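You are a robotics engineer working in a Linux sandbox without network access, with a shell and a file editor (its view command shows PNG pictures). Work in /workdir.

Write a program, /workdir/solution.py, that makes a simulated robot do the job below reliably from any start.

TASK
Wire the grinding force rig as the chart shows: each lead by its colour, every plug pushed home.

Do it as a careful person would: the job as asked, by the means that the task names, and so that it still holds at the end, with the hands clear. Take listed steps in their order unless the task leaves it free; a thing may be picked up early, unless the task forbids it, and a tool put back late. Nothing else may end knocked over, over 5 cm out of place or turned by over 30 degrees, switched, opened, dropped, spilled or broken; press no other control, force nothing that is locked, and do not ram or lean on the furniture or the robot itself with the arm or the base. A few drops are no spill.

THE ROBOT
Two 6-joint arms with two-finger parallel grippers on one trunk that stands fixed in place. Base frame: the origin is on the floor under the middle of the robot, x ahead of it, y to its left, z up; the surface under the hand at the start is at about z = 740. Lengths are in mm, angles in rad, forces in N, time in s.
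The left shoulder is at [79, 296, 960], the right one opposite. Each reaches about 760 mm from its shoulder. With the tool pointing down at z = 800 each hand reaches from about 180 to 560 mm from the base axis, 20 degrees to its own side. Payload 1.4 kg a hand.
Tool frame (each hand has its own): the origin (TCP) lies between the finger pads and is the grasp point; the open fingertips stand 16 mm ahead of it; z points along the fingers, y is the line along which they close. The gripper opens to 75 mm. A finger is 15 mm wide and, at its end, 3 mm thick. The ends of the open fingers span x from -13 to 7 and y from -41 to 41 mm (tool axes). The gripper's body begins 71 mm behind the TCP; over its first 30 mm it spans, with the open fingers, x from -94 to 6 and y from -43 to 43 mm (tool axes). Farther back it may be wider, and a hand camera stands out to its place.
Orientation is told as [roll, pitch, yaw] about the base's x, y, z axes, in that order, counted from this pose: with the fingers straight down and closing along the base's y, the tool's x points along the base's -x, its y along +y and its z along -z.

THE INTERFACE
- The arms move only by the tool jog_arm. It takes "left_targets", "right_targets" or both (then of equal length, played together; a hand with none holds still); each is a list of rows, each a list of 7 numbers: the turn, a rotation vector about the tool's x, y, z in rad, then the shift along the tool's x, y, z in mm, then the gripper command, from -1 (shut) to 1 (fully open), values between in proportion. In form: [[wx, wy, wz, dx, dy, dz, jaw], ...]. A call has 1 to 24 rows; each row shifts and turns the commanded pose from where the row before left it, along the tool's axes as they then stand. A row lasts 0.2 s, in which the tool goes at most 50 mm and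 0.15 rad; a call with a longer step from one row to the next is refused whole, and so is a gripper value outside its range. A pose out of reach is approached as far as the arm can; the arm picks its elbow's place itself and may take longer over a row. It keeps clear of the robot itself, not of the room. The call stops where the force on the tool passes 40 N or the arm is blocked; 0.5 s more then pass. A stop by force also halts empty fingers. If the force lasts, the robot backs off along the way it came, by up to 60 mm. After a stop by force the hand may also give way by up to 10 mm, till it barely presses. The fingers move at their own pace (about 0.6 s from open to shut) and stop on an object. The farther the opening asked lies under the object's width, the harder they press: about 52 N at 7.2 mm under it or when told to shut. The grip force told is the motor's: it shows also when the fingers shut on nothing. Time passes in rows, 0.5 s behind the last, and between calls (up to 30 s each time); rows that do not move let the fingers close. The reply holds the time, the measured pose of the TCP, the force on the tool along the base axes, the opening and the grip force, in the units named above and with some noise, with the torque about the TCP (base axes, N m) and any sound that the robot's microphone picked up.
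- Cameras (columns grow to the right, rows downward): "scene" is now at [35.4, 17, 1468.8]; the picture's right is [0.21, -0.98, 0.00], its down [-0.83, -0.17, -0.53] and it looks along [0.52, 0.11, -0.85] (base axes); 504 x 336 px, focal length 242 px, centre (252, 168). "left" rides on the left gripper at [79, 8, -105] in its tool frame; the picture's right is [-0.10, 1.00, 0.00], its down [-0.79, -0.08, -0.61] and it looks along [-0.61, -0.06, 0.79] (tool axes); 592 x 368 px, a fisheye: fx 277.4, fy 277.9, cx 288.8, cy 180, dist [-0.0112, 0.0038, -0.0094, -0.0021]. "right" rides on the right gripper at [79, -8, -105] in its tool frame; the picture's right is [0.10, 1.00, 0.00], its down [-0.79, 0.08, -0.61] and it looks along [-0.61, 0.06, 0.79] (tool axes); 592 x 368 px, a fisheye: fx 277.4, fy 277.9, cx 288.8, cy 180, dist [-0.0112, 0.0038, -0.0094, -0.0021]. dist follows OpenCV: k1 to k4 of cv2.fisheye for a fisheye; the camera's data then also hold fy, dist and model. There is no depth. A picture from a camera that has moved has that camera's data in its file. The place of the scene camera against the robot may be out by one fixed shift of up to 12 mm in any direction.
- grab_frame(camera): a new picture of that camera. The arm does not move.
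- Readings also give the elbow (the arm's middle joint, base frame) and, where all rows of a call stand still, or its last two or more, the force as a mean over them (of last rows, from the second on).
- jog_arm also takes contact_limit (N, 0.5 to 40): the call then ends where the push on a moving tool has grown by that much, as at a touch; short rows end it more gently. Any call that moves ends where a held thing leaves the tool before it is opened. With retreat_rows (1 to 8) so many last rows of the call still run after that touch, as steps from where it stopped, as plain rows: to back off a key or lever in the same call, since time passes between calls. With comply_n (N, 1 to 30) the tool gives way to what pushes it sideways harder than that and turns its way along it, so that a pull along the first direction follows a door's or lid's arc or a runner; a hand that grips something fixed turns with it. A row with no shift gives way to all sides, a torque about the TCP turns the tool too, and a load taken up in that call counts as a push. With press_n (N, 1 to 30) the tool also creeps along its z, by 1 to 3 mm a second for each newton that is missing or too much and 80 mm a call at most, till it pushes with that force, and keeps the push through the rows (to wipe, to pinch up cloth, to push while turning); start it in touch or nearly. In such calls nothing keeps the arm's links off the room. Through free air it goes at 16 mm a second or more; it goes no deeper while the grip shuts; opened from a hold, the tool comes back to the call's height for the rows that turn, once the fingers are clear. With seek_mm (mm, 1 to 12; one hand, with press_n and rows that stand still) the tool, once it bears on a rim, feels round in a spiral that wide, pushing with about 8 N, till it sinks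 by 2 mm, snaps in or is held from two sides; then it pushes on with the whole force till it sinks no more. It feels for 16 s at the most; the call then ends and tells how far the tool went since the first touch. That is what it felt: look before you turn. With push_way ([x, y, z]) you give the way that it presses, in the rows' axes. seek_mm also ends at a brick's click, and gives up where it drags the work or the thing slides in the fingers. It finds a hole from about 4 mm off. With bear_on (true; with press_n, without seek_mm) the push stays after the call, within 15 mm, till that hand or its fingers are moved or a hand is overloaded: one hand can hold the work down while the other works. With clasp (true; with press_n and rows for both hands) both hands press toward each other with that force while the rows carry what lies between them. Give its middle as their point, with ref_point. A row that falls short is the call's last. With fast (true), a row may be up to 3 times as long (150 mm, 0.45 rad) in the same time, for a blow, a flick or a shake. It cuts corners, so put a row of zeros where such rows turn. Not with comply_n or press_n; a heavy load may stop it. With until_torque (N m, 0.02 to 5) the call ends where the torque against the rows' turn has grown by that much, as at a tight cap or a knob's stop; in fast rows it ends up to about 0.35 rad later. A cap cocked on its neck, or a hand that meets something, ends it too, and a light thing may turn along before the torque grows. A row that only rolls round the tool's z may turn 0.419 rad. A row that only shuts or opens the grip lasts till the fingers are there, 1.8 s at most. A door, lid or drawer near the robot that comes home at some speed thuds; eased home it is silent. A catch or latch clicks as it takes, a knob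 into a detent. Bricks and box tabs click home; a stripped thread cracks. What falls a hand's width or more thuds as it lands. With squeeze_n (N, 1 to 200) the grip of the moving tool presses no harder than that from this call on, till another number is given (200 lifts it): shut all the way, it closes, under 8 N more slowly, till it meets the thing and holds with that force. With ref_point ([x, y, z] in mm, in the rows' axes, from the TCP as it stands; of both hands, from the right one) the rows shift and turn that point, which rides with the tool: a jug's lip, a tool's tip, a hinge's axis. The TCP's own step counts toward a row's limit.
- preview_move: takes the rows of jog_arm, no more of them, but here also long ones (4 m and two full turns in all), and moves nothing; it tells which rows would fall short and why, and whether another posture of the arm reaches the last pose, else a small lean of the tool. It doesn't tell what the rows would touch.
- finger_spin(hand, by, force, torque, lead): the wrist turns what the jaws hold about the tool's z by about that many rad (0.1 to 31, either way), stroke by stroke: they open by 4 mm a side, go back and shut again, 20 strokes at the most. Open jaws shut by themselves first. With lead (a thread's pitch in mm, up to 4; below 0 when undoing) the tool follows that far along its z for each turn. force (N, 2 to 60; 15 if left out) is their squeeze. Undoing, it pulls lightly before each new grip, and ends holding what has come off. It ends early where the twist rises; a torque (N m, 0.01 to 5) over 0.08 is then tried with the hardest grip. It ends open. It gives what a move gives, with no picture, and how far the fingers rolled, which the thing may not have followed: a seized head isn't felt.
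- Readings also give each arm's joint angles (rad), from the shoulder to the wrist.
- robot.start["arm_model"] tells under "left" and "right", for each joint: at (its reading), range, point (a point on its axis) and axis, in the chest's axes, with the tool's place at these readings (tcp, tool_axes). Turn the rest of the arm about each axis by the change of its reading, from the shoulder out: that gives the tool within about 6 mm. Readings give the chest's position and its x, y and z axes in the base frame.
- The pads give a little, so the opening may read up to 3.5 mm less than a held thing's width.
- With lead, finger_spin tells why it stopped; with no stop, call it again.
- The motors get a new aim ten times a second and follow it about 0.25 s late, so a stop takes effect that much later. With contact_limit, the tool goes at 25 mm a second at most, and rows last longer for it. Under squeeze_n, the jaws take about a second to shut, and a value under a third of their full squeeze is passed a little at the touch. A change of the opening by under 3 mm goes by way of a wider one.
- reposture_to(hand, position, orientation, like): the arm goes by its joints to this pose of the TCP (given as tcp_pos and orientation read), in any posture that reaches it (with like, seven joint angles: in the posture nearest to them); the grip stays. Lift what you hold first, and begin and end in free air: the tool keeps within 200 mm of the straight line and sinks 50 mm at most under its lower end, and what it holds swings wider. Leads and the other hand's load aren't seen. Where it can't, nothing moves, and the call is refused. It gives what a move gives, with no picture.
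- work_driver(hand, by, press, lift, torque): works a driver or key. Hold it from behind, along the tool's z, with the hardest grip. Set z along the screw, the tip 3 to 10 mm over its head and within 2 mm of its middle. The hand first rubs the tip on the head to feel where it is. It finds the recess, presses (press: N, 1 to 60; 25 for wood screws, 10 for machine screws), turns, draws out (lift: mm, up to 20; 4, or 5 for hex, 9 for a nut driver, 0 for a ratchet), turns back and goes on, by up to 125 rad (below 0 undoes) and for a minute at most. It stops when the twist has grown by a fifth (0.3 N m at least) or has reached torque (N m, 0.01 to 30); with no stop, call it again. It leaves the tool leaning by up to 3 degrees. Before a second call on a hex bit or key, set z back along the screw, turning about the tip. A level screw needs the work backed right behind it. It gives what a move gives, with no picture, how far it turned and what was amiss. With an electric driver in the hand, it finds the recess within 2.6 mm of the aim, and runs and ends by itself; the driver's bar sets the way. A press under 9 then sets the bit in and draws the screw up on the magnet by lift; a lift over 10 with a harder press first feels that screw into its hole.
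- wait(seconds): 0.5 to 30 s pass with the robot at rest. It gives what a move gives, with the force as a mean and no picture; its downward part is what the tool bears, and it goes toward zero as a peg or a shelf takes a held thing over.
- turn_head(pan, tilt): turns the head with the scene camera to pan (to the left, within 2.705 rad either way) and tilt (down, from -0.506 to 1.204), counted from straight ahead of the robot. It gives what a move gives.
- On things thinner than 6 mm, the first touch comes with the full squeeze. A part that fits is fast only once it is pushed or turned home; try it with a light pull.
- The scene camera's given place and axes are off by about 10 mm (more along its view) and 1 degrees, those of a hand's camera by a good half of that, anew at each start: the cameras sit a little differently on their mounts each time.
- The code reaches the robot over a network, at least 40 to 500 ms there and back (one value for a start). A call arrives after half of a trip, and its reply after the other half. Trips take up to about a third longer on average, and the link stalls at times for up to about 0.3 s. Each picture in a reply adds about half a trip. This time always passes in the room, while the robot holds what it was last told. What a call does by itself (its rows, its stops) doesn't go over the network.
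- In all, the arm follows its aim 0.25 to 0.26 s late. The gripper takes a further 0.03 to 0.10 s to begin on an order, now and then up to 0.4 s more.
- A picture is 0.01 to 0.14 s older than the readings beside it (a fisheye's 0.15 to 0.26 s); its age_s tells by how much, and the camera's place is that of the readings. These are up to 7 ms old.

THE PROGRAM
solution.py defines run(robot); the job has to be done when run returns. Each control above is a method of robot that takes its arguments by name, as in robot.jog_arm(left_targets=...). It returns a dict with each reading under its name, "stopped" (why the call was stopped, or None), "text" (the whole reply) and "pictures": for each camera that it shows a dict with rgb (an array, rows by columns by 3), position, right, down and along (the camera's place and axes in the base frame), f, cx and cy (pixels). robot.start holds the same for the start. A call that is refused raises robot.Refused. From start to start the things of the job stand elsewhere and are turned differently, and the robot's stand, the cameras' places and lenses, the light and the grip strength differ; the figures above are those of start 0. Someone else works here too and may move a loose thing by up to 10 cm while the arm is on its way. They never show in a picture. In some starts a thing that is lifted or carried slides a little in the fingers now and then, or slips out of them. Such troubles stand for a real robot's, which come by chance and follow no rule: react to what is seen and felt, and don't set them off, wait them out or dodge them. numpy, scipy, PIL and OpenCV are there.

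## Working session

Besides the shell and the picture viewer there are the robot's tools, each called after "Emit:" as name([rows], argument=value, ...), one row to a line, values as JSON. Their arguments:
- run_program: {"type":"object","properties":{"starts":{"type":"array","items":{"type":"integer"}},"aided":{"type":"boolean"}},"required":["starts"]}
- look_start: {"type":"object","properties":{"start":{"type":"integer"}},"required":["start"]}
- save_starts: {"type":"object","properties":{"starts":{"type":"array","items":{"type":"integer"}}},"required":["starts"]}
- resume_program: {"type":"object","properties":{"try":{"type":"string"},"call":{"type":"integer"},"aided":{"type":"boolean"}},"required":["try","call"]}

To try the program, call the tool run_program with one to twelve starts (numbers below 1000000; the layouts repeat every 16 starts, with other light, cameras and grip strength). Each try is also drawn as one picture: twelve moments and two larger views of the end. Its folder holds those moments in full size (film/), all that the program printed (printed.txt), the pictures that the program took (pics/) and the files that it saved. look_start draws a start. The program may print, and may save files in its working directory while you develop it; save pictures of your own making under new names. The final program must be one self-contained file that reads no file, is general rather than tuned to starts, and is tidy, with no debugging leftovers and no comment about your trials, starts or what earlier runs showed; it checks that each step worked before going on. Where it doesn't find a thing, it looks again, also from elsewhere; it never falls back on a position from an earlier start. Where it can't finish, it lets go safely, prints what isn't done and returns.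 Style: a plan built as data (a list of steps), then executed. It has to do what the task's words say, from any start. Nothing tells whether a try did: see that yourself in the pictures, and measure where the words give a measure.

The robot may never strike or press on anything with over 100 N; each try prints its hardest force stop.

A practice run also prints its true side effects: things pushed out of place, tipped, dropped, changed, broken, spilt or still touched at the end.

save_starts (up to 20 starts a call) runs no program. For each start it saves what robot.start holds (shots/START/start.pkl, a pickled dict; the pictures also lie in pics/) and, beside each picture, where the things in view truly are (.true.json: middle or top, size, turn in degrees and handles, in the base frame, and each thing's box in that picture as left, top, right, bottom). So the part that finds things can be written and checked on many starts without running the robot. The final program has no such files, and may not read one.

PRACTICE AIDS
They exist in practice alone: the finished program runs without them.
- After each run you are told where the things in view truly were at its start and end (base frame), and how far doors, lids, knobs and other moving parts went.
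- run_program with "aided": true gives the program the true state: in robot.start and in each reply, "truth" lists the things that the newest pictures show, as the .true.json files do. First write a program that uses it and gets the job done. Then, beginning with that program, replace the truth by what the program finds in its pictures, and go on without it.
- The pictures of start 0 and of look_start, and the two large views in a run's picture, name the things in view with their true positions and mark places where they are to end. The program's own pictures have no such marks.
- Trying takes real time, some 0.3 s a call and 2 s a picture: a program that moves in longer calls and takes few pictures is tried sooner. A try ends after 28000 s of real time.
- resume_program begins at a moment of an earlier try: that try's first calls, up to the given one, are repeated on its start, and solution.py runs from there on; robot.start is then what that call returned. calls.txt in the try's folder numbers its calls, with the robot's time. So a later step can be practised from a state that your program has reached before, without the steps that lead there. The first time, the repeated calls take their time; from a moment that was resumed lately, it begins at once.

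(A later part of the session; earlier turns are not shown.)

View /workdir/v/sc0.png

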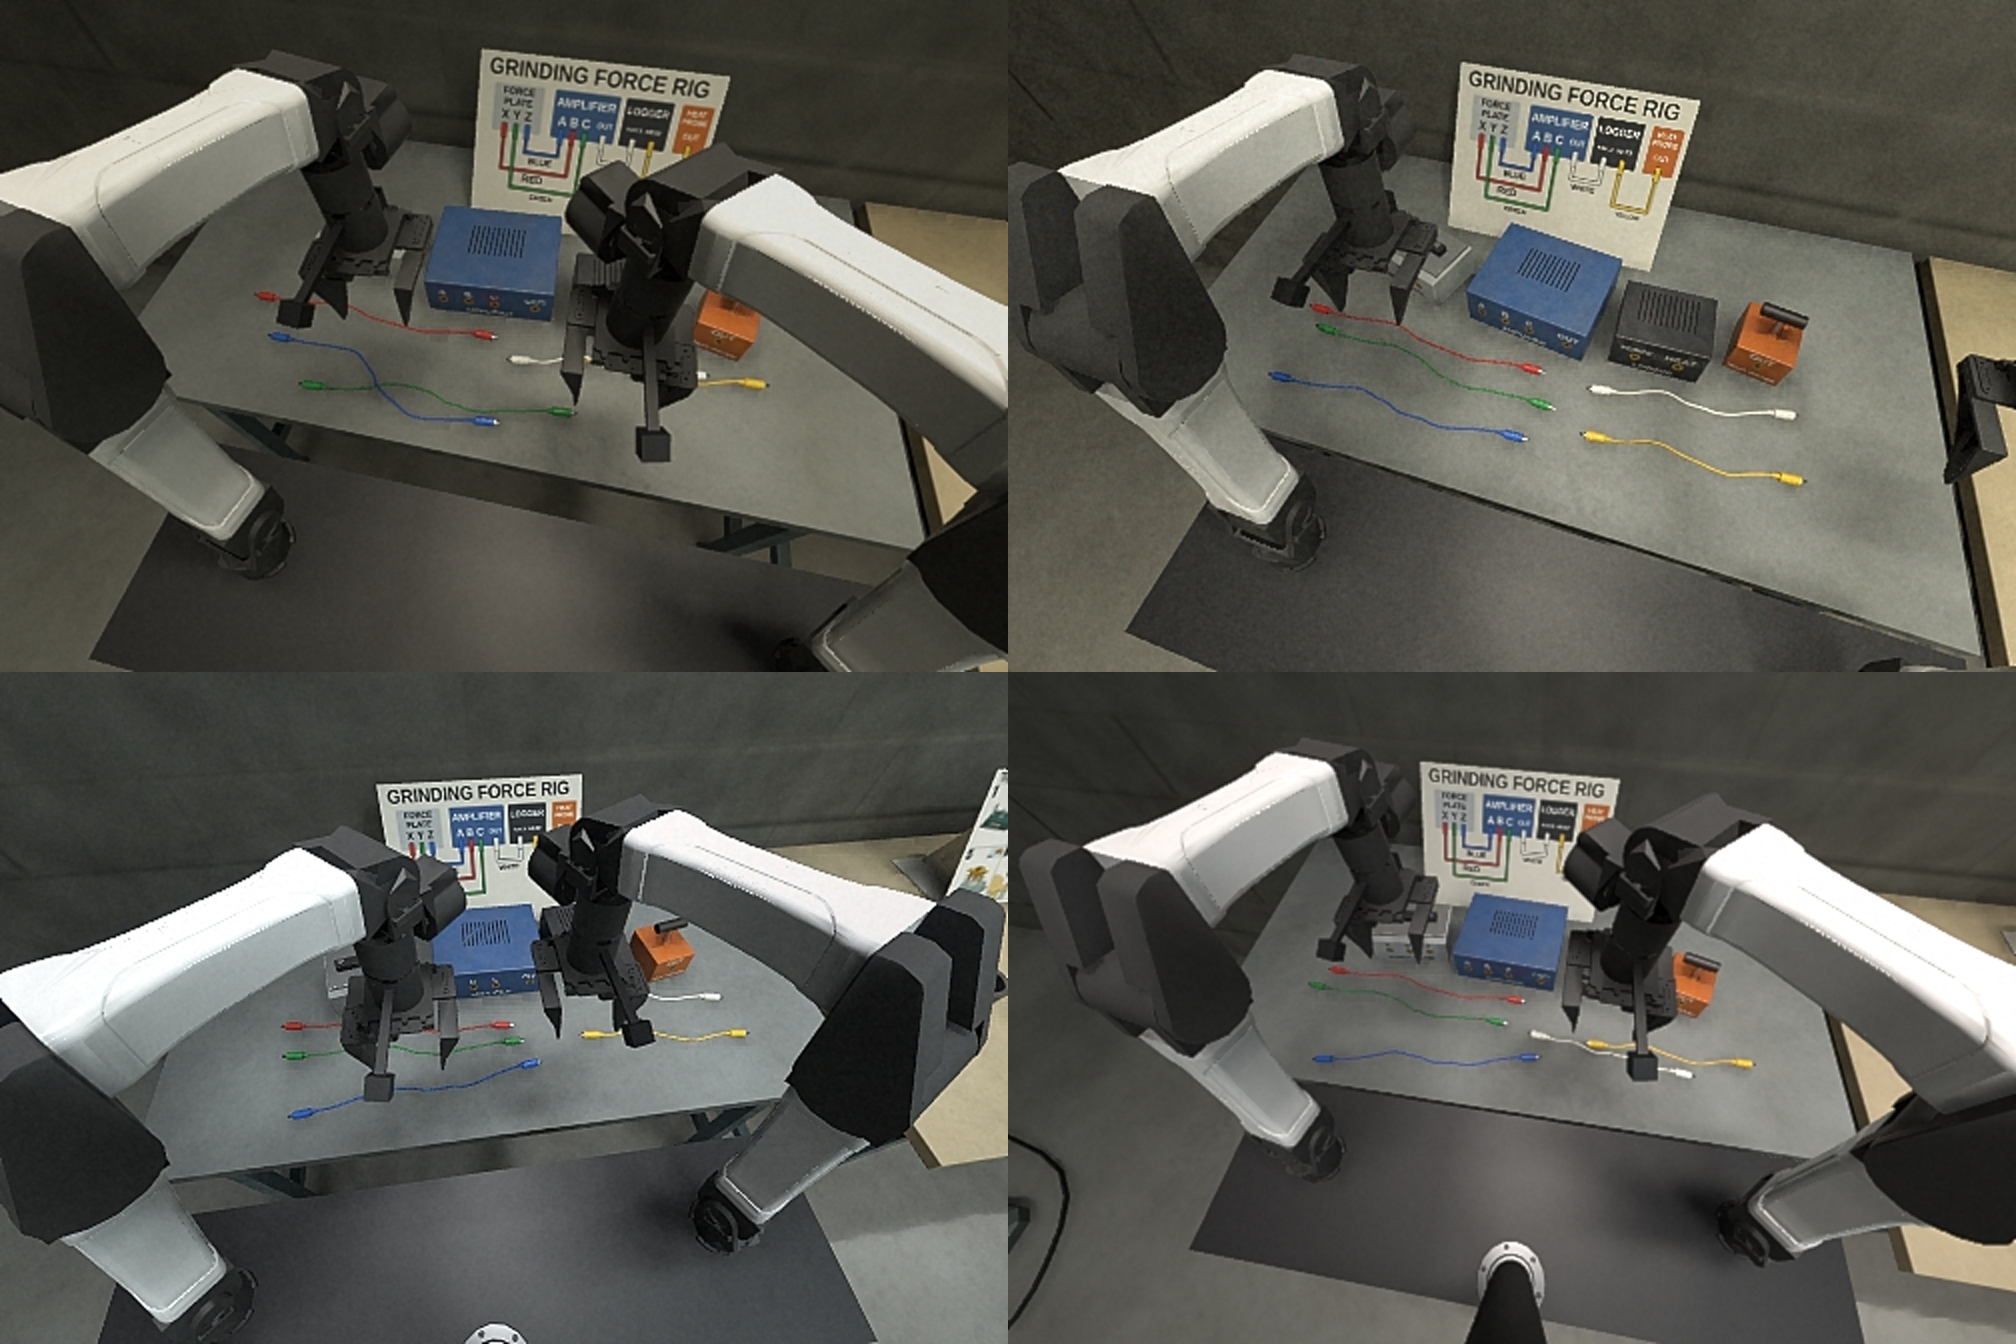

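View /workdir/v/sc1.png

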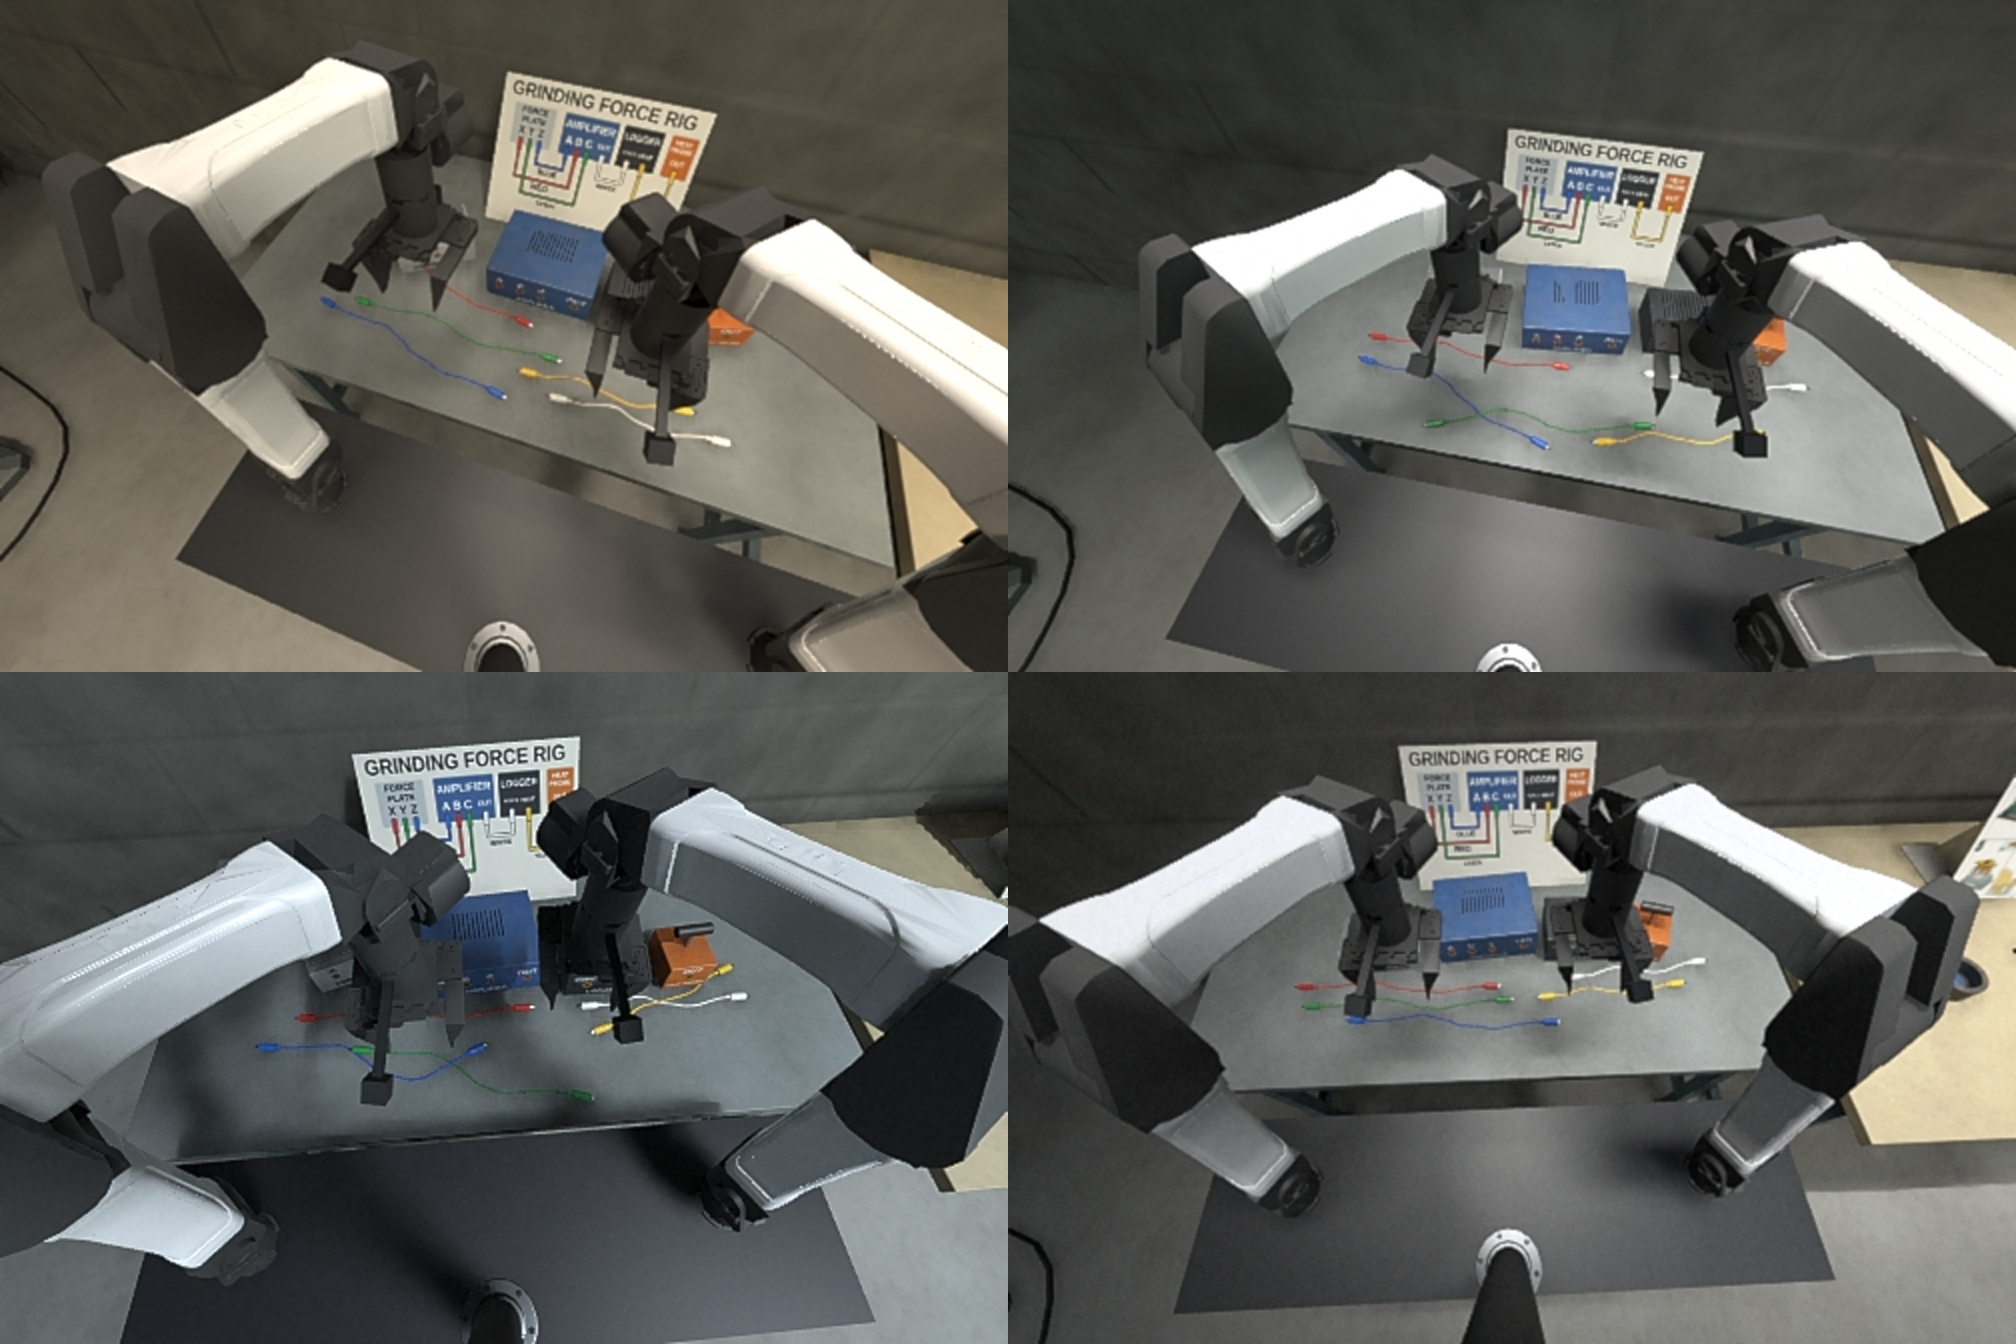

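View /workdir/v/sc2.png

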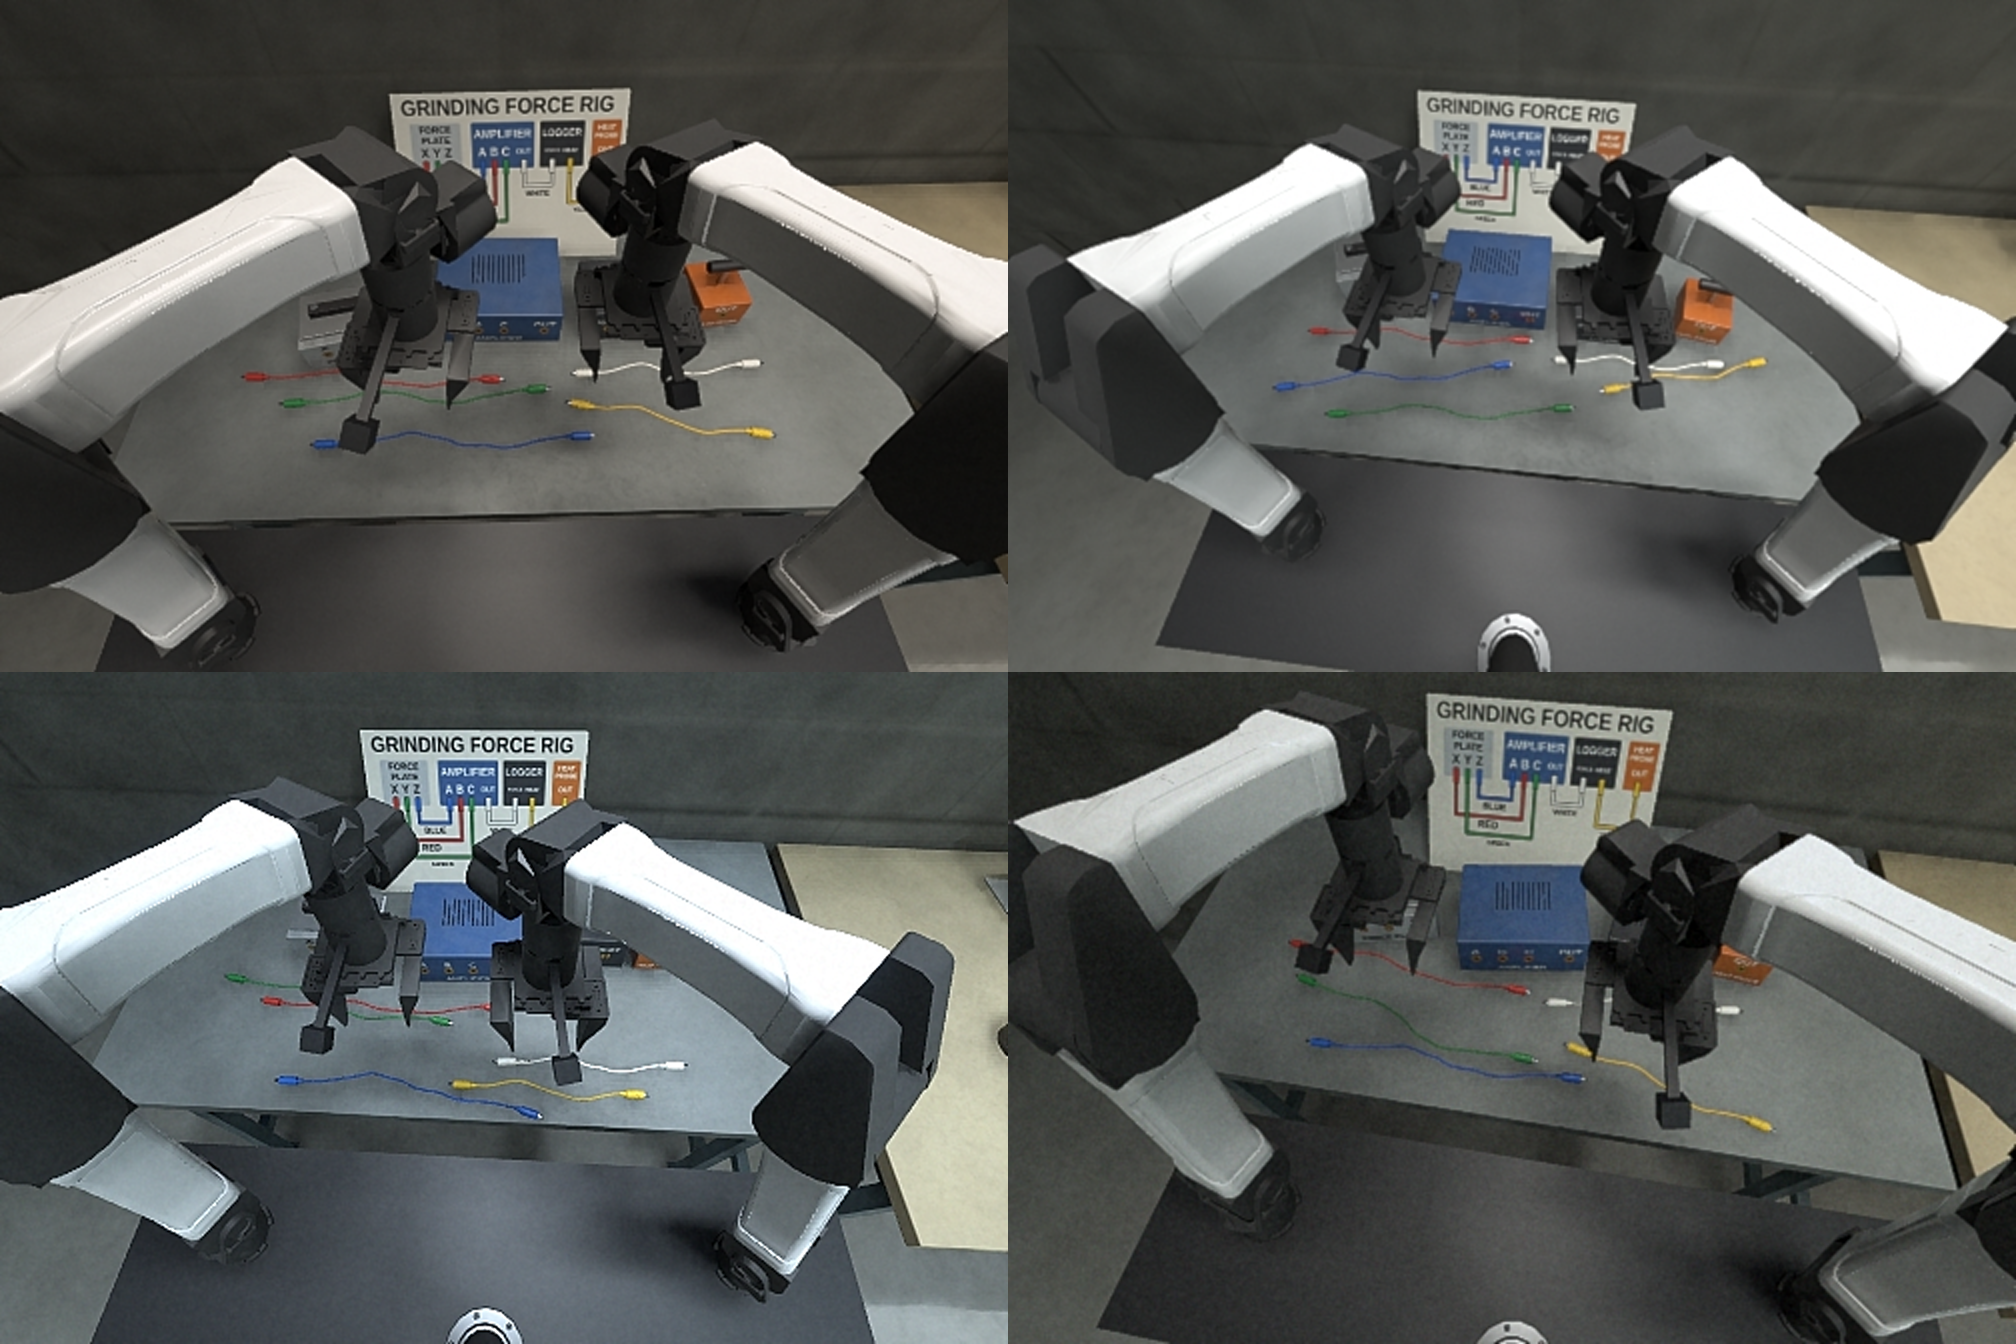

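View /workdir/v/sc3.png

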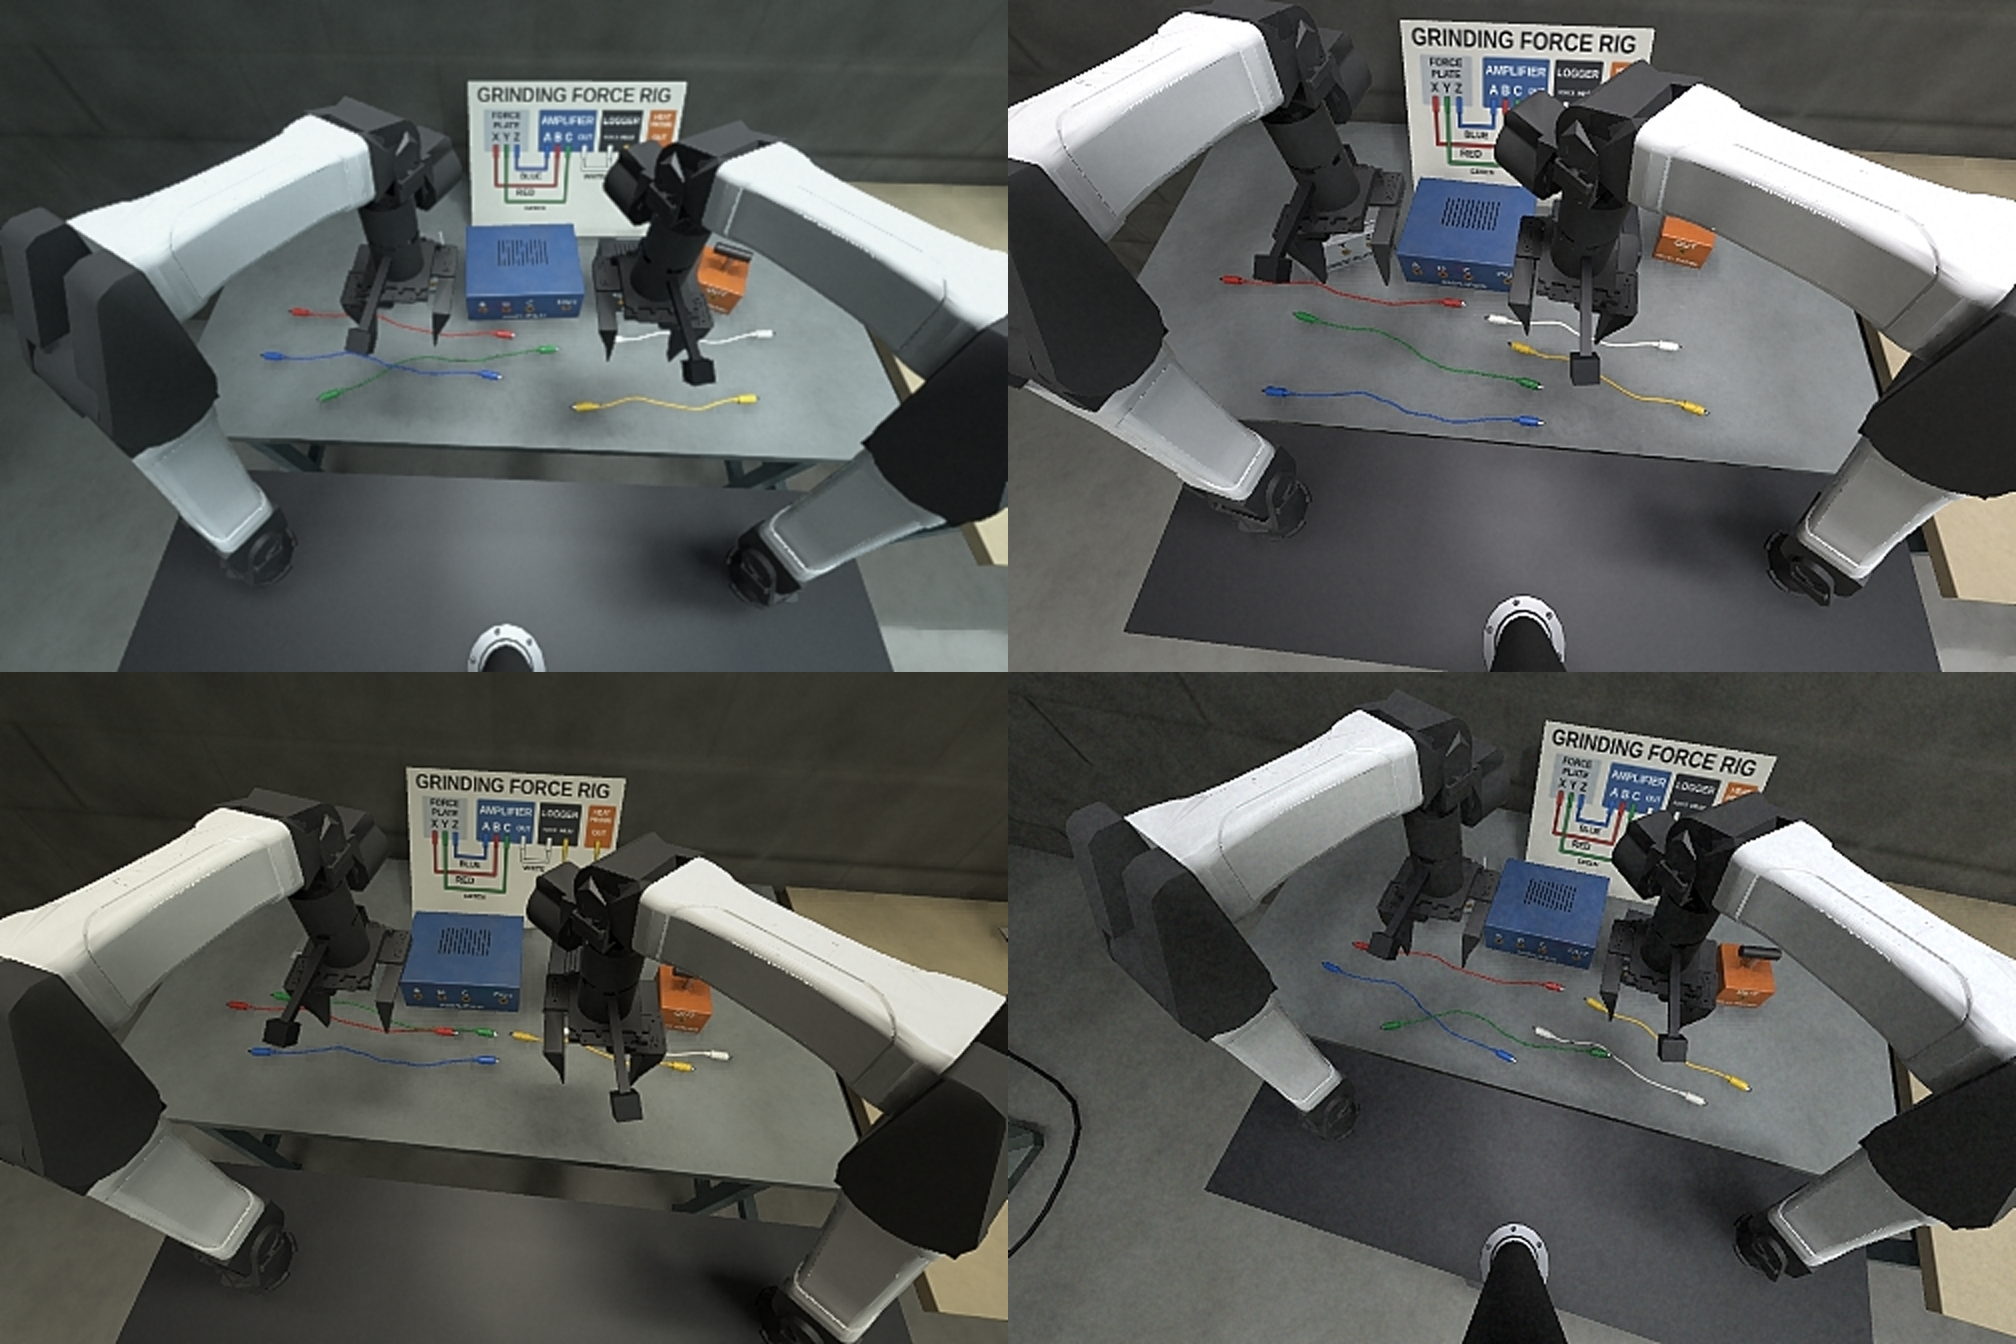

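```bash
cd /workdir; python3 -c "
import json,glob,pickle
for i in range(16):
    th={}
    for c in ['scene','left','right']:
        for t in json.load(open(f'shots/{i}/pics/000_{c}.true.json'))['things']:
            th[(t['name'],tuple(t['centre']))]=t
    d=pickle.load(open(f'shots/{i}/start.pkl','rb'))
    print(i,d['left_tcp_pos'],d['right_tcp_pos'],d['chest position'],d['head pan, tilt'])
    s=''
    for k,t in th.items():
        if 'lead' in k[0]: continue
        s+=f\"{k[0].replace(' plug','')} {[int(x) for x in t['centre']]} {int(t.get('yaw'))}; \"
    print('   ',s)
"
```

```text
0 [319.3, 229.7, 993.5] [265.7, -64.0, 993.6] [-0.0, -0.1, 960.1] [0.206, 1.014]
    red [459, 546, 746] 0; red [459, 136, 746] 0; green [307, 390, 746] 4; green [345, -16, 746] 6; blue [382, 482, 746] 0; blue [305, 99, 746] 6; white [423, 65, 746] 6; white [454, -223, 747] 5; yellow [447, -27, 746] 2; yellow [458, -317, 746] 2; amplifier [593, 143, 782] -86; 
1 [317.0, 292.4, 993.1] [299.3, -396.7, 991.5] [-0.2, -0.0, 960.2] [0.305, 0.99]
    red [432, 519, 746] -1; red [422, 110, 746] -1; green [395, 486, 746] -4; green [364, 77, 746] -4; blue [285, 514, 746] 2; blue [299, 104, 746] 2; white [418, -11, 746] 8; white [459, -298, 746] 8; yellow [335, -19, 746] 4; yellow [355, -307, 746] 4; force plate [579, 374, 789] -110; 
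2 [267.9, 56.7, 994.5] [293.8, -160.3, 993.9] [0.1, 0.0, 960.1] [-0.129, 1.004]
    red [510, 328, 746] -7; red [460, -78, 746] -7; green [443, 316, 746] -3; green [421, -93, 746] -3; blue [326, 289, 746] 6; blue [369, -118, 746] 6; white [537, -239, 746] -13; white [472, -521, 746] -13; yellow [416, -248, 746] -7; yellow [381, -536, 746] -7; force plate [590, 169, 789] -80; 
3 [346.9, 243.6, 993.8] [256.5, -87.2, 1024.2] [-0.2, 0.1, 959.9] [0.169, 1.065]
    red [450, 476, 746] -2; red [434, 67, 746] -2; green [404, 505, 746] -4; green [376, 97, 746] -4; blue [241, 424, 746] 9; blue [307, 20, 746] 9; white [358, 6, 746] -8; white [319, -281, 746] -8; yellow [356, -111, 746] 1; yellow [359, -400, 746] 1; force plate [559, 321, 789] -84; 
4 [306.9, 250.1, 1017.5] [266.7, -61.9, 993.5] [-0.1, 0.1, 960.0] [0.323, 1.045]
    red [565, 536, 746] -11; red [481, 135, 746] -12; green [420, 469, 746] 0; green [418, 60, 746] 0; blue [392, 538, 746] -11; blue [315, 136, 746] -11; white [343, 22, 746] 3; white [358, -267, 746] 3; yellow [375, 90, 746] 4; yellow [394, -199, 746] 4; logger [576, -83, 782] -87; 
5 [305.4, 134.2, 994.4] [284.2, -175.1, 993.9] [-0.1, 0.1, 960.0] [0.183, 0.963]
    red [469, 396, 746] 0; red [469, -13, 746] 0; green [296, 213, 747] 19; green [366, -184, 746] 11; blue [407, 397, 746] -10; blue [296, 9, 746] -20; white [485, -205, 746] 5; white [508, -494, 746] 5; yellow [320, -110, 746] 14; yellow [389, -391, 746] 14; force plate [599, 230, 789] -82; 
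6 [260.2, 80.5, 993.3] [297.0, -147.0, 994.3] [-0.1, -0.0, 960.1] [-0.077, 1.07]
    red [437, 331, 746] -2; red [425, -78, 746] -2; green [360, 222, 749] 18; green [244, -163, 746] -17; blue [382, 395, 746] -7; blue [345, 14, 747] 17; white [418, -207, 746] 0; white [414, -496, 746] -1; yellow [367, -220, 746] 16; yellow [477, -490, 746] 21; logger [505, -238, 782] -91; 
7 [305.1, 137.2, 994.2] [304.4, -137.2, 994.3] [-0.1, 0.2, 960.0] [-0.049, 1.091]
    red [470, 430, 746] -2; red [455, 20, 746] -2; green [421, 405, 746] 0; green [421, -5, 746] 0; blue [384, 306, 746] -3; blue [363, -103, 746] -3; white [470, -162, 746] 6; white [500, -450, 746] 6; yellow [424, -99, 746] 4; yellow [444, -388, 746] 4; logger [575, -179, 782] -91; 
8 [260.3, 80.1, 1017.4] [295.7, -152.6, 993.8] [0.0, 0.1, 960.0] [-0.028, 1.018]
    red [432, 419, 746] -2; red [417, 10, 746] -2; green [381, 341, 746] 2; green [397, -68, 746] 2; blue [308, 276, 746] 1; blue [312, -134, 746] 0; white [425, -152, 746] 2; white [436, -442, 746] 2; yellow [367, -138, 746] -11; yellow [310, -422, 746] -11; logger [556, -230, 782] -87; 
9 [287.5, 171.8, 994.2] [266.4, -74.2, 1024.5] [-0.1, 0.1, 960.1] [0.096, 1.042]
    red [429, 442, 746] 3; red [450, 33, 746] 3; green [263, 352, 746] 7; green [314, -54, 746] 7; blue [305, 466, 746] 12; blue [390, 65, 746] 12; white [413, -51, 746] 4; white [432, -339, 746] 4; yellow [361, -143, 746] 17; yellow [444, -420, 746] 16; logger [520, -135, 782] -92; 
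10 [295.1, 154.5, 993.9] [268.4, -47.5, 994.8] [-0.1, 0.2, 959.9] [0.047, 1.049]
    red [448, 432, 746] -6; red [457, 21, 746] 0; green [495, 516, 746] -10; green [423, 115, 746] -10; blue [296, 358, 746] 1; blue [262, -49, 746] -17; white [350, -7, 746] 2; white [357, -297, 746] 1; yellow [304, 65, 746] 0; yellow [302, -224, 746] 0; amplifier [603, 77, 782] -87; 
11 [331.1, 217.8, 994.1] [257.3, -88.8, 993.5] [0.1, 0.2, 960.0] [0.164, 1.056]
    red [504, 483, 746] -5; red [472, 75, 746] -5; green [432, 442, 746] -15; green [346, 45, 746] -3; blue [319, 376, 746] 1; blue [325, -34, 746] 1; white [457, 4, 746] 6; white [489, -284, 746] 6; yellow [375, -38, 746] -16; yellow [296, -317, 746] -16; force plate [596, 332, 789] -76; 
12 [303.2, 136.6, 994.5] [292.8, -157.3, 993.5] [-0.1, -0.1, 960.1] [0.04, 1.021]
    red [501, 427, 746] -5; red [464, 19, 746] -5; green [326, 325, 746] 24; green [435, -63, 746] 6; blue [400, 450, 746] -4; blue [376, 43, 746] -8; white [460, -191, 746] 5; white [484, -479, 746] 5; yellow [321, -124, 746] 5; yellow [346, -413, 746] 5; force plate [595, 225, 789] -74; 
13 [316.5, 236.3, 994.3] [269.2, -33.5, 994.0] [-0.1, 0.1, 959.9] [0.098, 1.079]
    red [445, 574, 746] -2; red [433, 165, 746] -2; green [381, 417, 746] -12; green [293, 18, 746] -12; blue [242, 423, 746] -1; blue [231, 13, 746] -2; white [407, 81, 746] -5; white [382, -207, 746] -5; yellow [357, 37, 746] -16; yellow [276, -241, 746] -16; amplifier [558, 145, 782] -92; 
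14 [319.1, 232.0, 993.5] [267.8, -57.8, 994.3] [0.0, 0.1, 959.9] [0.087, 0.967]
    red [473, 576, 746] -2; red [457, 167, 746] -2; green [503, 500, 746] -6; green [463, 93, 746] -6; blue [380, 492, 746] 4; blue [406, 83, 746] 4; white [482, -44, 746] -4; white [459, -333, 746] -5; yellow [462, 25, 746] -6; yellow [429, -263, 746] -6; amplifier [601, 148, 782] -88; 
15 [276.0, 189.2, 1019.0] [263.2, -75.5, 994.4] [0.0, 0.1, 960.0] [0.278, 1.103]
    red [408, 456, 746] 2; red [420, 47, 746] 2; green [255, 326, 747] 23; green [305, -67, 746] 4; blue [342, 497, 746] -9; blue [254, 101, 746] -12; white [318, 42, 746] -10; white [266, -242, 746] -10; yellow [403, -40, 746] -18; yellow [316, -316, 746] -18; logger [522, -129, 782] -94; 
```

```bash
cd /workdir; cat > solution.py <<'EOF'
import numpy as np, cv2, pickle, time
from scipy.spatial.transform import Rotation as Rot
R0=np.diag([-1.,1,-1])
def ori(rpy): return Rot.from_euler('xyz',rpy).as_matrix()@R0
def run(robot):
    last=[robot.start]
    print([a for a in dir(robot) if not a.startswith('_')])
    def pose(h):
        r=last[0]; return np.array(r[h+'_tcp_pos']),ori(r[h+'_orientation'])
    def go(h,p,rpy,jaw=1,**k):
        p0,Ra=pose(h); Rb=ori(rpy); p=np.array(p,float)
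        w=Rot.from_matrix(Ra.T@Rb).as_rotvec()
        n=int(max(1,np.ceil(np.linalg.norm(p-p0)/30),np.ceil(np.linalg.norm(w)/0.12)))
        rows=[];R=Ra
        for i in range(n):
            rows.append(list(w/n)+list(R.T@(p-p0)/n)+[jaw]); R=R@Rot.from_rotvec(w/n).as_matrix()
        t=time.time()
        r=robot.jog_arm(**{h+'_targets':rows},**k); last[0]=r
        print(h,p,rpy,'->',r[h+'_tcp_pos'],r[h+'_orientation'],r[h+'_force'],r['stopped'],list(r['pictures']),r['time'],r[h+'_joint angles'],round(time.time()-t,2))
        return r
    def snap(c,name):
        r=robot.grab_frame(camera=c)
        cv2.imwrite(name+'.png',r['pictures'][c]['rgb'][:,:,::-1])
        return r
    r=go('right',[300,-400,1000],[0,0,0]); print(r['text']); print(r.keys())
    r=go('left',[300,480,1000],[0,0,0])
    r=snap('scene','s0'); print(r['text']); print(r.keys())
    for i in range(3):
        r=robot.jog_arm(left_targets=[[0,0,0,0,0,0,1]]); last[0]=r; print(r['left_tcp_pos'],r['left_orientation'],r['time'])
    go('left',[420,370,850],[0,0,0]); snap('left','l0')
    go('left',[440,370,800],[0,-0.5,0]); snap('left','l1')
    go('left',[440,160,800],[0,-0.5,0]); snap('left','l2')
    go('left',[459,136,790],[0,0,-1.57]); snap('left','l3')
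    go('left',[400,400,900],[0,0,0])
    go('right',[420,-80,800],[0,-0.5,0]); snap('right','r0')
    go('right',[420,-250,800],[0,-0.5,0]); snap('right','r1')
    print(robot.preview_move(right_targets=[[0,0,0,0,0,0,1],[0,0,0,-400,0,0,1]])['text'])
    print(robot.wait(seconds=0.5)['text'])
EOF
```

```text
(no output)
```

Emit:
run_program(starts=[0])

```text
start 0: the program ran to its end; ended at 28 s after 21 calls; force stops 0; side effects: none; picture: runs/002_start0/film.png
truly, at the start (base frame, mm): red lead middle [459.0, 341.0, 742.0]; red plug middle [459.0, 546.0, 746.0], turned 0.0 degrees; red plug middle [459.0, 136.0, 746.0], turned 0.0 degrees; green lead middle [328.0, 187.0, 742.0]; green plug middle [307.0, 390.0, 746.0], turned 4.0 degrees; green plug middle [345.0, -16.0, 746.0], turned 6.0 degrees; blue lead middle [339.0, 290.0, 744.0]; blue plug middle [382.0, 482.0, 746.0], turned 0.0 degrees; blue plug middle [305.0, 99.0, 746.0], turned 6.0 degrees; white lead middle [439.0, -79.0, 750.0]; white plug middle [423.0, 65.0, 746.0], turned 6.0 degrees; white plug middle [454.0, -223.0, 747.0], turned 5.0 degrees; yellow lead middle [452.0, -172.0, 742.0]; yellow plug middle [447.0, -27.0, 746.0], turned 2.0 degrees; yellow plug middle [458.0, -317.0, 746.0], turned 2.0 degrees; amplifier middle [593.0, 143.0, 782.0], turned -86.0 degrees
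truly, at the end (base frame, mm): red lead middle [459.0, 341.0, 742.0]; red plug middle [459.0, 546.0, 746.0], turned 0.0 degrees; red plug middle [459.0, 136.0, 746.0], turned 0.0 degrees; green lead middle [328.0, 187.0, 742.0]; green plug middle [307.0, 390.0, 746.0], turned 4.0 degrees; green plug middle [345.0, -16.0, 746.0], turned 6.0 degrees; blue lead middle [339.0, 290.0, 744.0]; blue plug middle [382.0, 482.0, 746.0], turned 0.0 degrees; blue plug middle [305.0, 99.0, 746.0], turned 6.0 degrees; white lead middle [439.0, -79.0, 750.0]; white plug middle [423.0, 65.0, 746.0], turned 6.0 degrees; white plug middle [454.0, -223.0, 747.0], turned 5.0 degrees; yellow lead middle [452.0, -172.0, 742.0]; yellow plug middle [447.0, -27.0, 746.0], turned 2.0 degrees; yellow plug middle [458.0, -317.0, 746.0], turned 2.0 degrees; heat probe middle [554.0, -262.0, 803.0], turned -104.0 degrees
, 0, 0] -> [299.9, 479.5, 999.5] [0.006, -0.001, 0.003] [-3.3, -2.4, -1.5] None [] 5.3 [-0.562, 0.244, 0.0, 1.471, 1.421, 1.574, -0.559] 1.84
taken
dict_keys(['stopped', 'text', 'taken', 'pictures'])
[299.7, 479.7, 1000.0] [0.006, -0.001, 0.003] 6.2
[299.8, 479.7, 1000.0] [0.006, -0.001, 0.003] 7.0
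[299.8, 479.7, 1000.0] [0.006, -0.001, 0.003] 7.8
left [420. 370. 850.] [0, 0, 0] -> [417.0, 368.4, 853.7] [-0.002, 0.0, -0.001] [-2.4, -0.5, 0.2] None [] 10.0 [-0.169, 0.6, 0.0, 1.55, 0.991, 1.569, -0.171] 1.36
left [440. 370. 800.] [0, -0.5, 0] -> [442.1, 370.2, 792.3] [-0.002, -0.489, 0.0] [2.7, 0.5, -0.9] None [] 11.7 [-0.204, 0.44, 0.0, 2.129, 0.093, 1.475, -0.18] 1.19
left [440. 160. 800.] [0, -0.5, 0] -> [439.5, 159.9, 806.4] [-0.007, -0.511, -0.005] [-2.5, 1.4, 1.1] None [] 14.0 [0.391, 0.447, 0.0, 2.049, 0.162, 1.749, 0.339] 1.62
left [459. 136. 790.] [0, 0, -1.57] -> [451.5, 143.5, 797.0] [-0.026, 0.028, -1.546] [-0.4, 1.0, 3.9] None [] 17.5 [0.476, 0.845, 0.0, 1.372, 0.962, 1.583, -1.07] 3.26
left [400. 400. 900.] [0, 0, 0] -> [409.3, 396.1, 881.0] [-0.019, -0.016, -0.023] [-3.3, -1.1, -0.2] None [] 21.1 [-0.246, 0.55, 0.0, 1.513, 1.068, 1.548, -0.269] 2.93
right [420. -80. 800.] [0, -0.5, 0] -> [417.2, -78.6, 801.7] [0.012, -0.487, 0.005] [-1.8, -1.6, 0.2] None [] 24.5 [0.602, 0.532, 0.0, 1.918, 0.272, 1.826, 0.539] 2.6
right [ 420. -250.  800.] [0, -0.5, 0] -> [422.0, -247.9, 798.6] [-0.005, -0.496, -0.008] [0.5, 0.9, -0.4] None [] 26.4 [0.164, 0.353, 0.0, 2.234, 0.066, 1.656, 0.152] 1.19
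right hand would fall short: row 2 (row 2: the arm can't take that pose from this posture; short by 154.0 mm and 0.0 rad; no clear posture reaches the last pose from here)
time: 27.7
left_tcp_pos: [409.8, 395.9, 881.5]
left_orientation: [-0.019, -0.018, -0.023]
left_force: [-0.8, -0.3, -1.3]
left_mean force: [-0.76, -0.01, -1.15]
left_wrist_torque: [-0.02, -0.04, -0.02]
left_width: 75.0
left_grip_force: 0.1
left_joint angles: [-0.246, 0.55, 0.0, 1.511, 1.068, 1.546, -0.269]
left_elbow: [213.1, 338.0, 1185.1]
right_tcp_pos: [422.0, -248.1, 798.7]
right_orientation: [-0.005, -0.496, -0.008]
right_force: [1.6, 0.5, -0.5]
right_mean force: [1.65, 0.48, -0.46]
right_wrist_torque: [-0.03, 0.03, 0.0]
right_width: 75.0
right_grip_force: 0.0
right_joint angles: [0.164, 0.353, 0.0, 2.234, 0.066, 1.658, 0.152]
right_elbow: [170.1, -282.0, 1207.7]
chest position: [-0.0, -0.1, 960.1]
chest axes: [[1.0, 0.0, 0.0], [0.0, 1.0, 0.0], [0.0, 0.0, 1.0]]
head pan, tilt: [0.206, 1.014]
```

```bash
cd /workdir; ls -R runs/002_start0 | head -60; head -c 3000 runs/002_start0/printed.txt; cat runs/002_start0/calls.txt | cut -c1-150 | head -8; cd runs/002_start0; python3 -c "
import cv2,numpy as np,glob
def f(n): return cv2.resize(cv2.imread(glob.glob('**/'+n+'.png',recursive=True)[0]),None,fx=1.6,fy=1.6,interpolation=cv2.INTER_CUBIC)
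ims=[f(n) for n in ['l0','l1','l2','l3','r0','r1']]
cv2.imwrite('/workdir/v/a.png',np.vstack([np.hstack(ims[i:i+2]) for i in (0,2,4)]))
"
```

```text
runs/002_start0:
calls.txt
film
film.png
l0.png
l1.png
l2.png
l3.png
pics
printed.txt
r0.png
r1.png
s0.png
solution.py

runs/002_start0/film:
00_0s.png
01_5s.png
02_5s.png
03_5s.png
04_5s.png
05_12s.png
06_12s.png
07_18s.png
08_18s.png
09_24s.png
10_24s.png
11_28s.png

runs/002_start0/pics:
000_left.json
000_left.png
000_right.json
000_right.png
000_scene.json
000_scene.png
004_scene.json
004_scene.png
009_left.json
009_left.png
012_left.json
012_left.png
014_left.json
014_left.png
017_left.json
017_left.png
021_right.json
021_right.png
023_right.json
023_right.png
['Refused', 'start']
right [ 300. -400. 1000.] [0, 0, 0] -> [296.7, -401.6, 999.4] [-0.009, 0.0, -0.005] [-1.4, 2.1, -1.6] None [] 3.0 [-0.344, 0.099, 0.0, 1.644, 1.395, 1.578, -0.339] 2.29
time: 3.0
left_tcp_pos: [319.3, 229.8, 993.5]
left_orientation: [-0.009, 0.004, -0.002]
left_force: [-0.9, -0.6, -0.4]
left_wrist_torque: [0.01, 0.01, 0.01]
left_width: 75.0
left_grip_force: 0.0
left_joint angles: [0.223, 0.152, 0.0, 1.609, 1.382, 1.562, 0.222]
left_elbow: [117.9, 287.1, 1221.1]
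right_tcp_pos: [296.7, -401.6, 999.4]
right_orientation: [-0.009, 0.0, -0.005]
right_force: [-1.4, 2.1, -1.6]
right_wrist_torque: [-0.06, 0.01, -0.03]
right_width: 75.0
right_grip_force: 0.0
right_joint angles: [-0.344, 0.099, 0.0, 1.644, 1.395, 1.578, -0.339]
right_elbow: [103.9, -316.0, 1222.9]
right joints allow a turn about the tool's z of: [2.443, -1.745]
chest position: [-0.0, -0.1, 960.1]
chest axes: [[1.0, 0.0, 0.0], [0.0, 1.0, 0.0], [0.0, 0.0, 1.0]]
head pan, tilt: [0.206, 1.014]
dict_keys(['stopped', 'text', 'time', 'left_tcp_pos', 'left_orientation', 'left_force', 'left_wrist_torque', 'left_width', 'left_grip_force', 'left_joint angles', 'left_elbow', 'right_tcp_pos', 'right_orientation', 'right_force', 'right_wrist_torque', 'right_width', 'right_grip_force', 'right_joint angles', 'right_elbow', "right joints allow a turn about the tool's z of", 'chest position', 'chest axes', 'head pan, tilt', 'pictures'])
left [ 300.  480. 1000.] [0, 0, 0] -> [299.9, 479.5, 999.5] [0.006, -0.001, 0.003] [-3.3, -2.4, -1.5] None [] 5.3 [-0.562, 0.244, 0.0, 1.471, 1.421, 1.574, -0.559] 1.84
taken
dict_keys(['stopped', 'text', 'taken', 'pictures'])
[299.7, 479.7, 1000.0] [0.006, -0.001, 0.003] 6.2
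[299.8, 479.7, 1000.0] [0.006, -0.001, 0.003] 7.0
[299.8, 479.7, 1000.0] [0.006, -0.001, 0.003] 7.8
left [420. 370. 850.] [0, 0, 0] -> [417.0, 368.4, 853.7] [-0.002, 0.0, -0.001] [-2.4, -0.5, 0.2] None [] 10.0 [-0.169, 0.6, 0.0, 1.55, 0.991, 1.569, -0.171] 1.36
left [440. 370. 800.] [0, -0.5, 0] -> [442.1, 370.2, 792.3] [-0.002, -0.489, 0.0] [2.7, 0.5, -0.9] None [] 11.7 [-0.204, 0.44, 0.0, 2.129, 0.093, 1.475, -0.18] 1.19
left [440. 160. 800.] [0, -0.5, 0] -> [439.5, 159.9, 806.4] [-0.007, -0.511, -0.005] [-2.5, 1.4, 1.1] None [] 14.0 [0.391, 0.447, 0.0, 2.049, 0.162, 1.749, 0.339] 1.62
left [459. 136. 790.] [0, 0, -1.57] -> [451.5, 143.5, 797.0] [-0.026, 0.028, -1.546] [-0.4, 1.0, 3.9] None [] 17.5 [0.476, 0.845, 0.0, 1.372, 0.962, 1.583, -1.07] 3.26
left [400. 400. 900.] [0, 0, 0] -> [409.3, 396.1, 881.0] [-0.019, -0.016, -0.023] [-3.3, -1.1, -0.2] None [] 21.1 [-0.246, 0.55, 0.0, 1.513, 1.068, 1.548, -0.269] 2.93
right [420. -80. 800.] [0, -0.5, 0] -> [417.2, -78.6, 801.7] [0.012, -0.487, 0.005] [-1.8, -1.6, 0.2] None [] 24.5 [0.602, 0.532, 0.0, 1.918, 0.272, 1.826, 0.539] 2.6
right [ 420. -250.  800.] [0, -0.5, 0] -> [422.0, -247.9, 798.6] [-0.005, -0.496, -0.008] [0.5, 0.9, -0.4] None [] 26.4 [0.164, 0.353, 0.0, 2.234, 0.066, 1.656, 0.152] 1.19
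right hand would fall short: row 1 3.0 s jog_arm
2 5.3 s jog_arm
3 5.4 s grab_frame
4 6.2 s jog_arm
5 7.0 s jog_arm
6 7.8 s jog_arm
7 10.0 s jog_arm
8 10.1 s grab_frame
```

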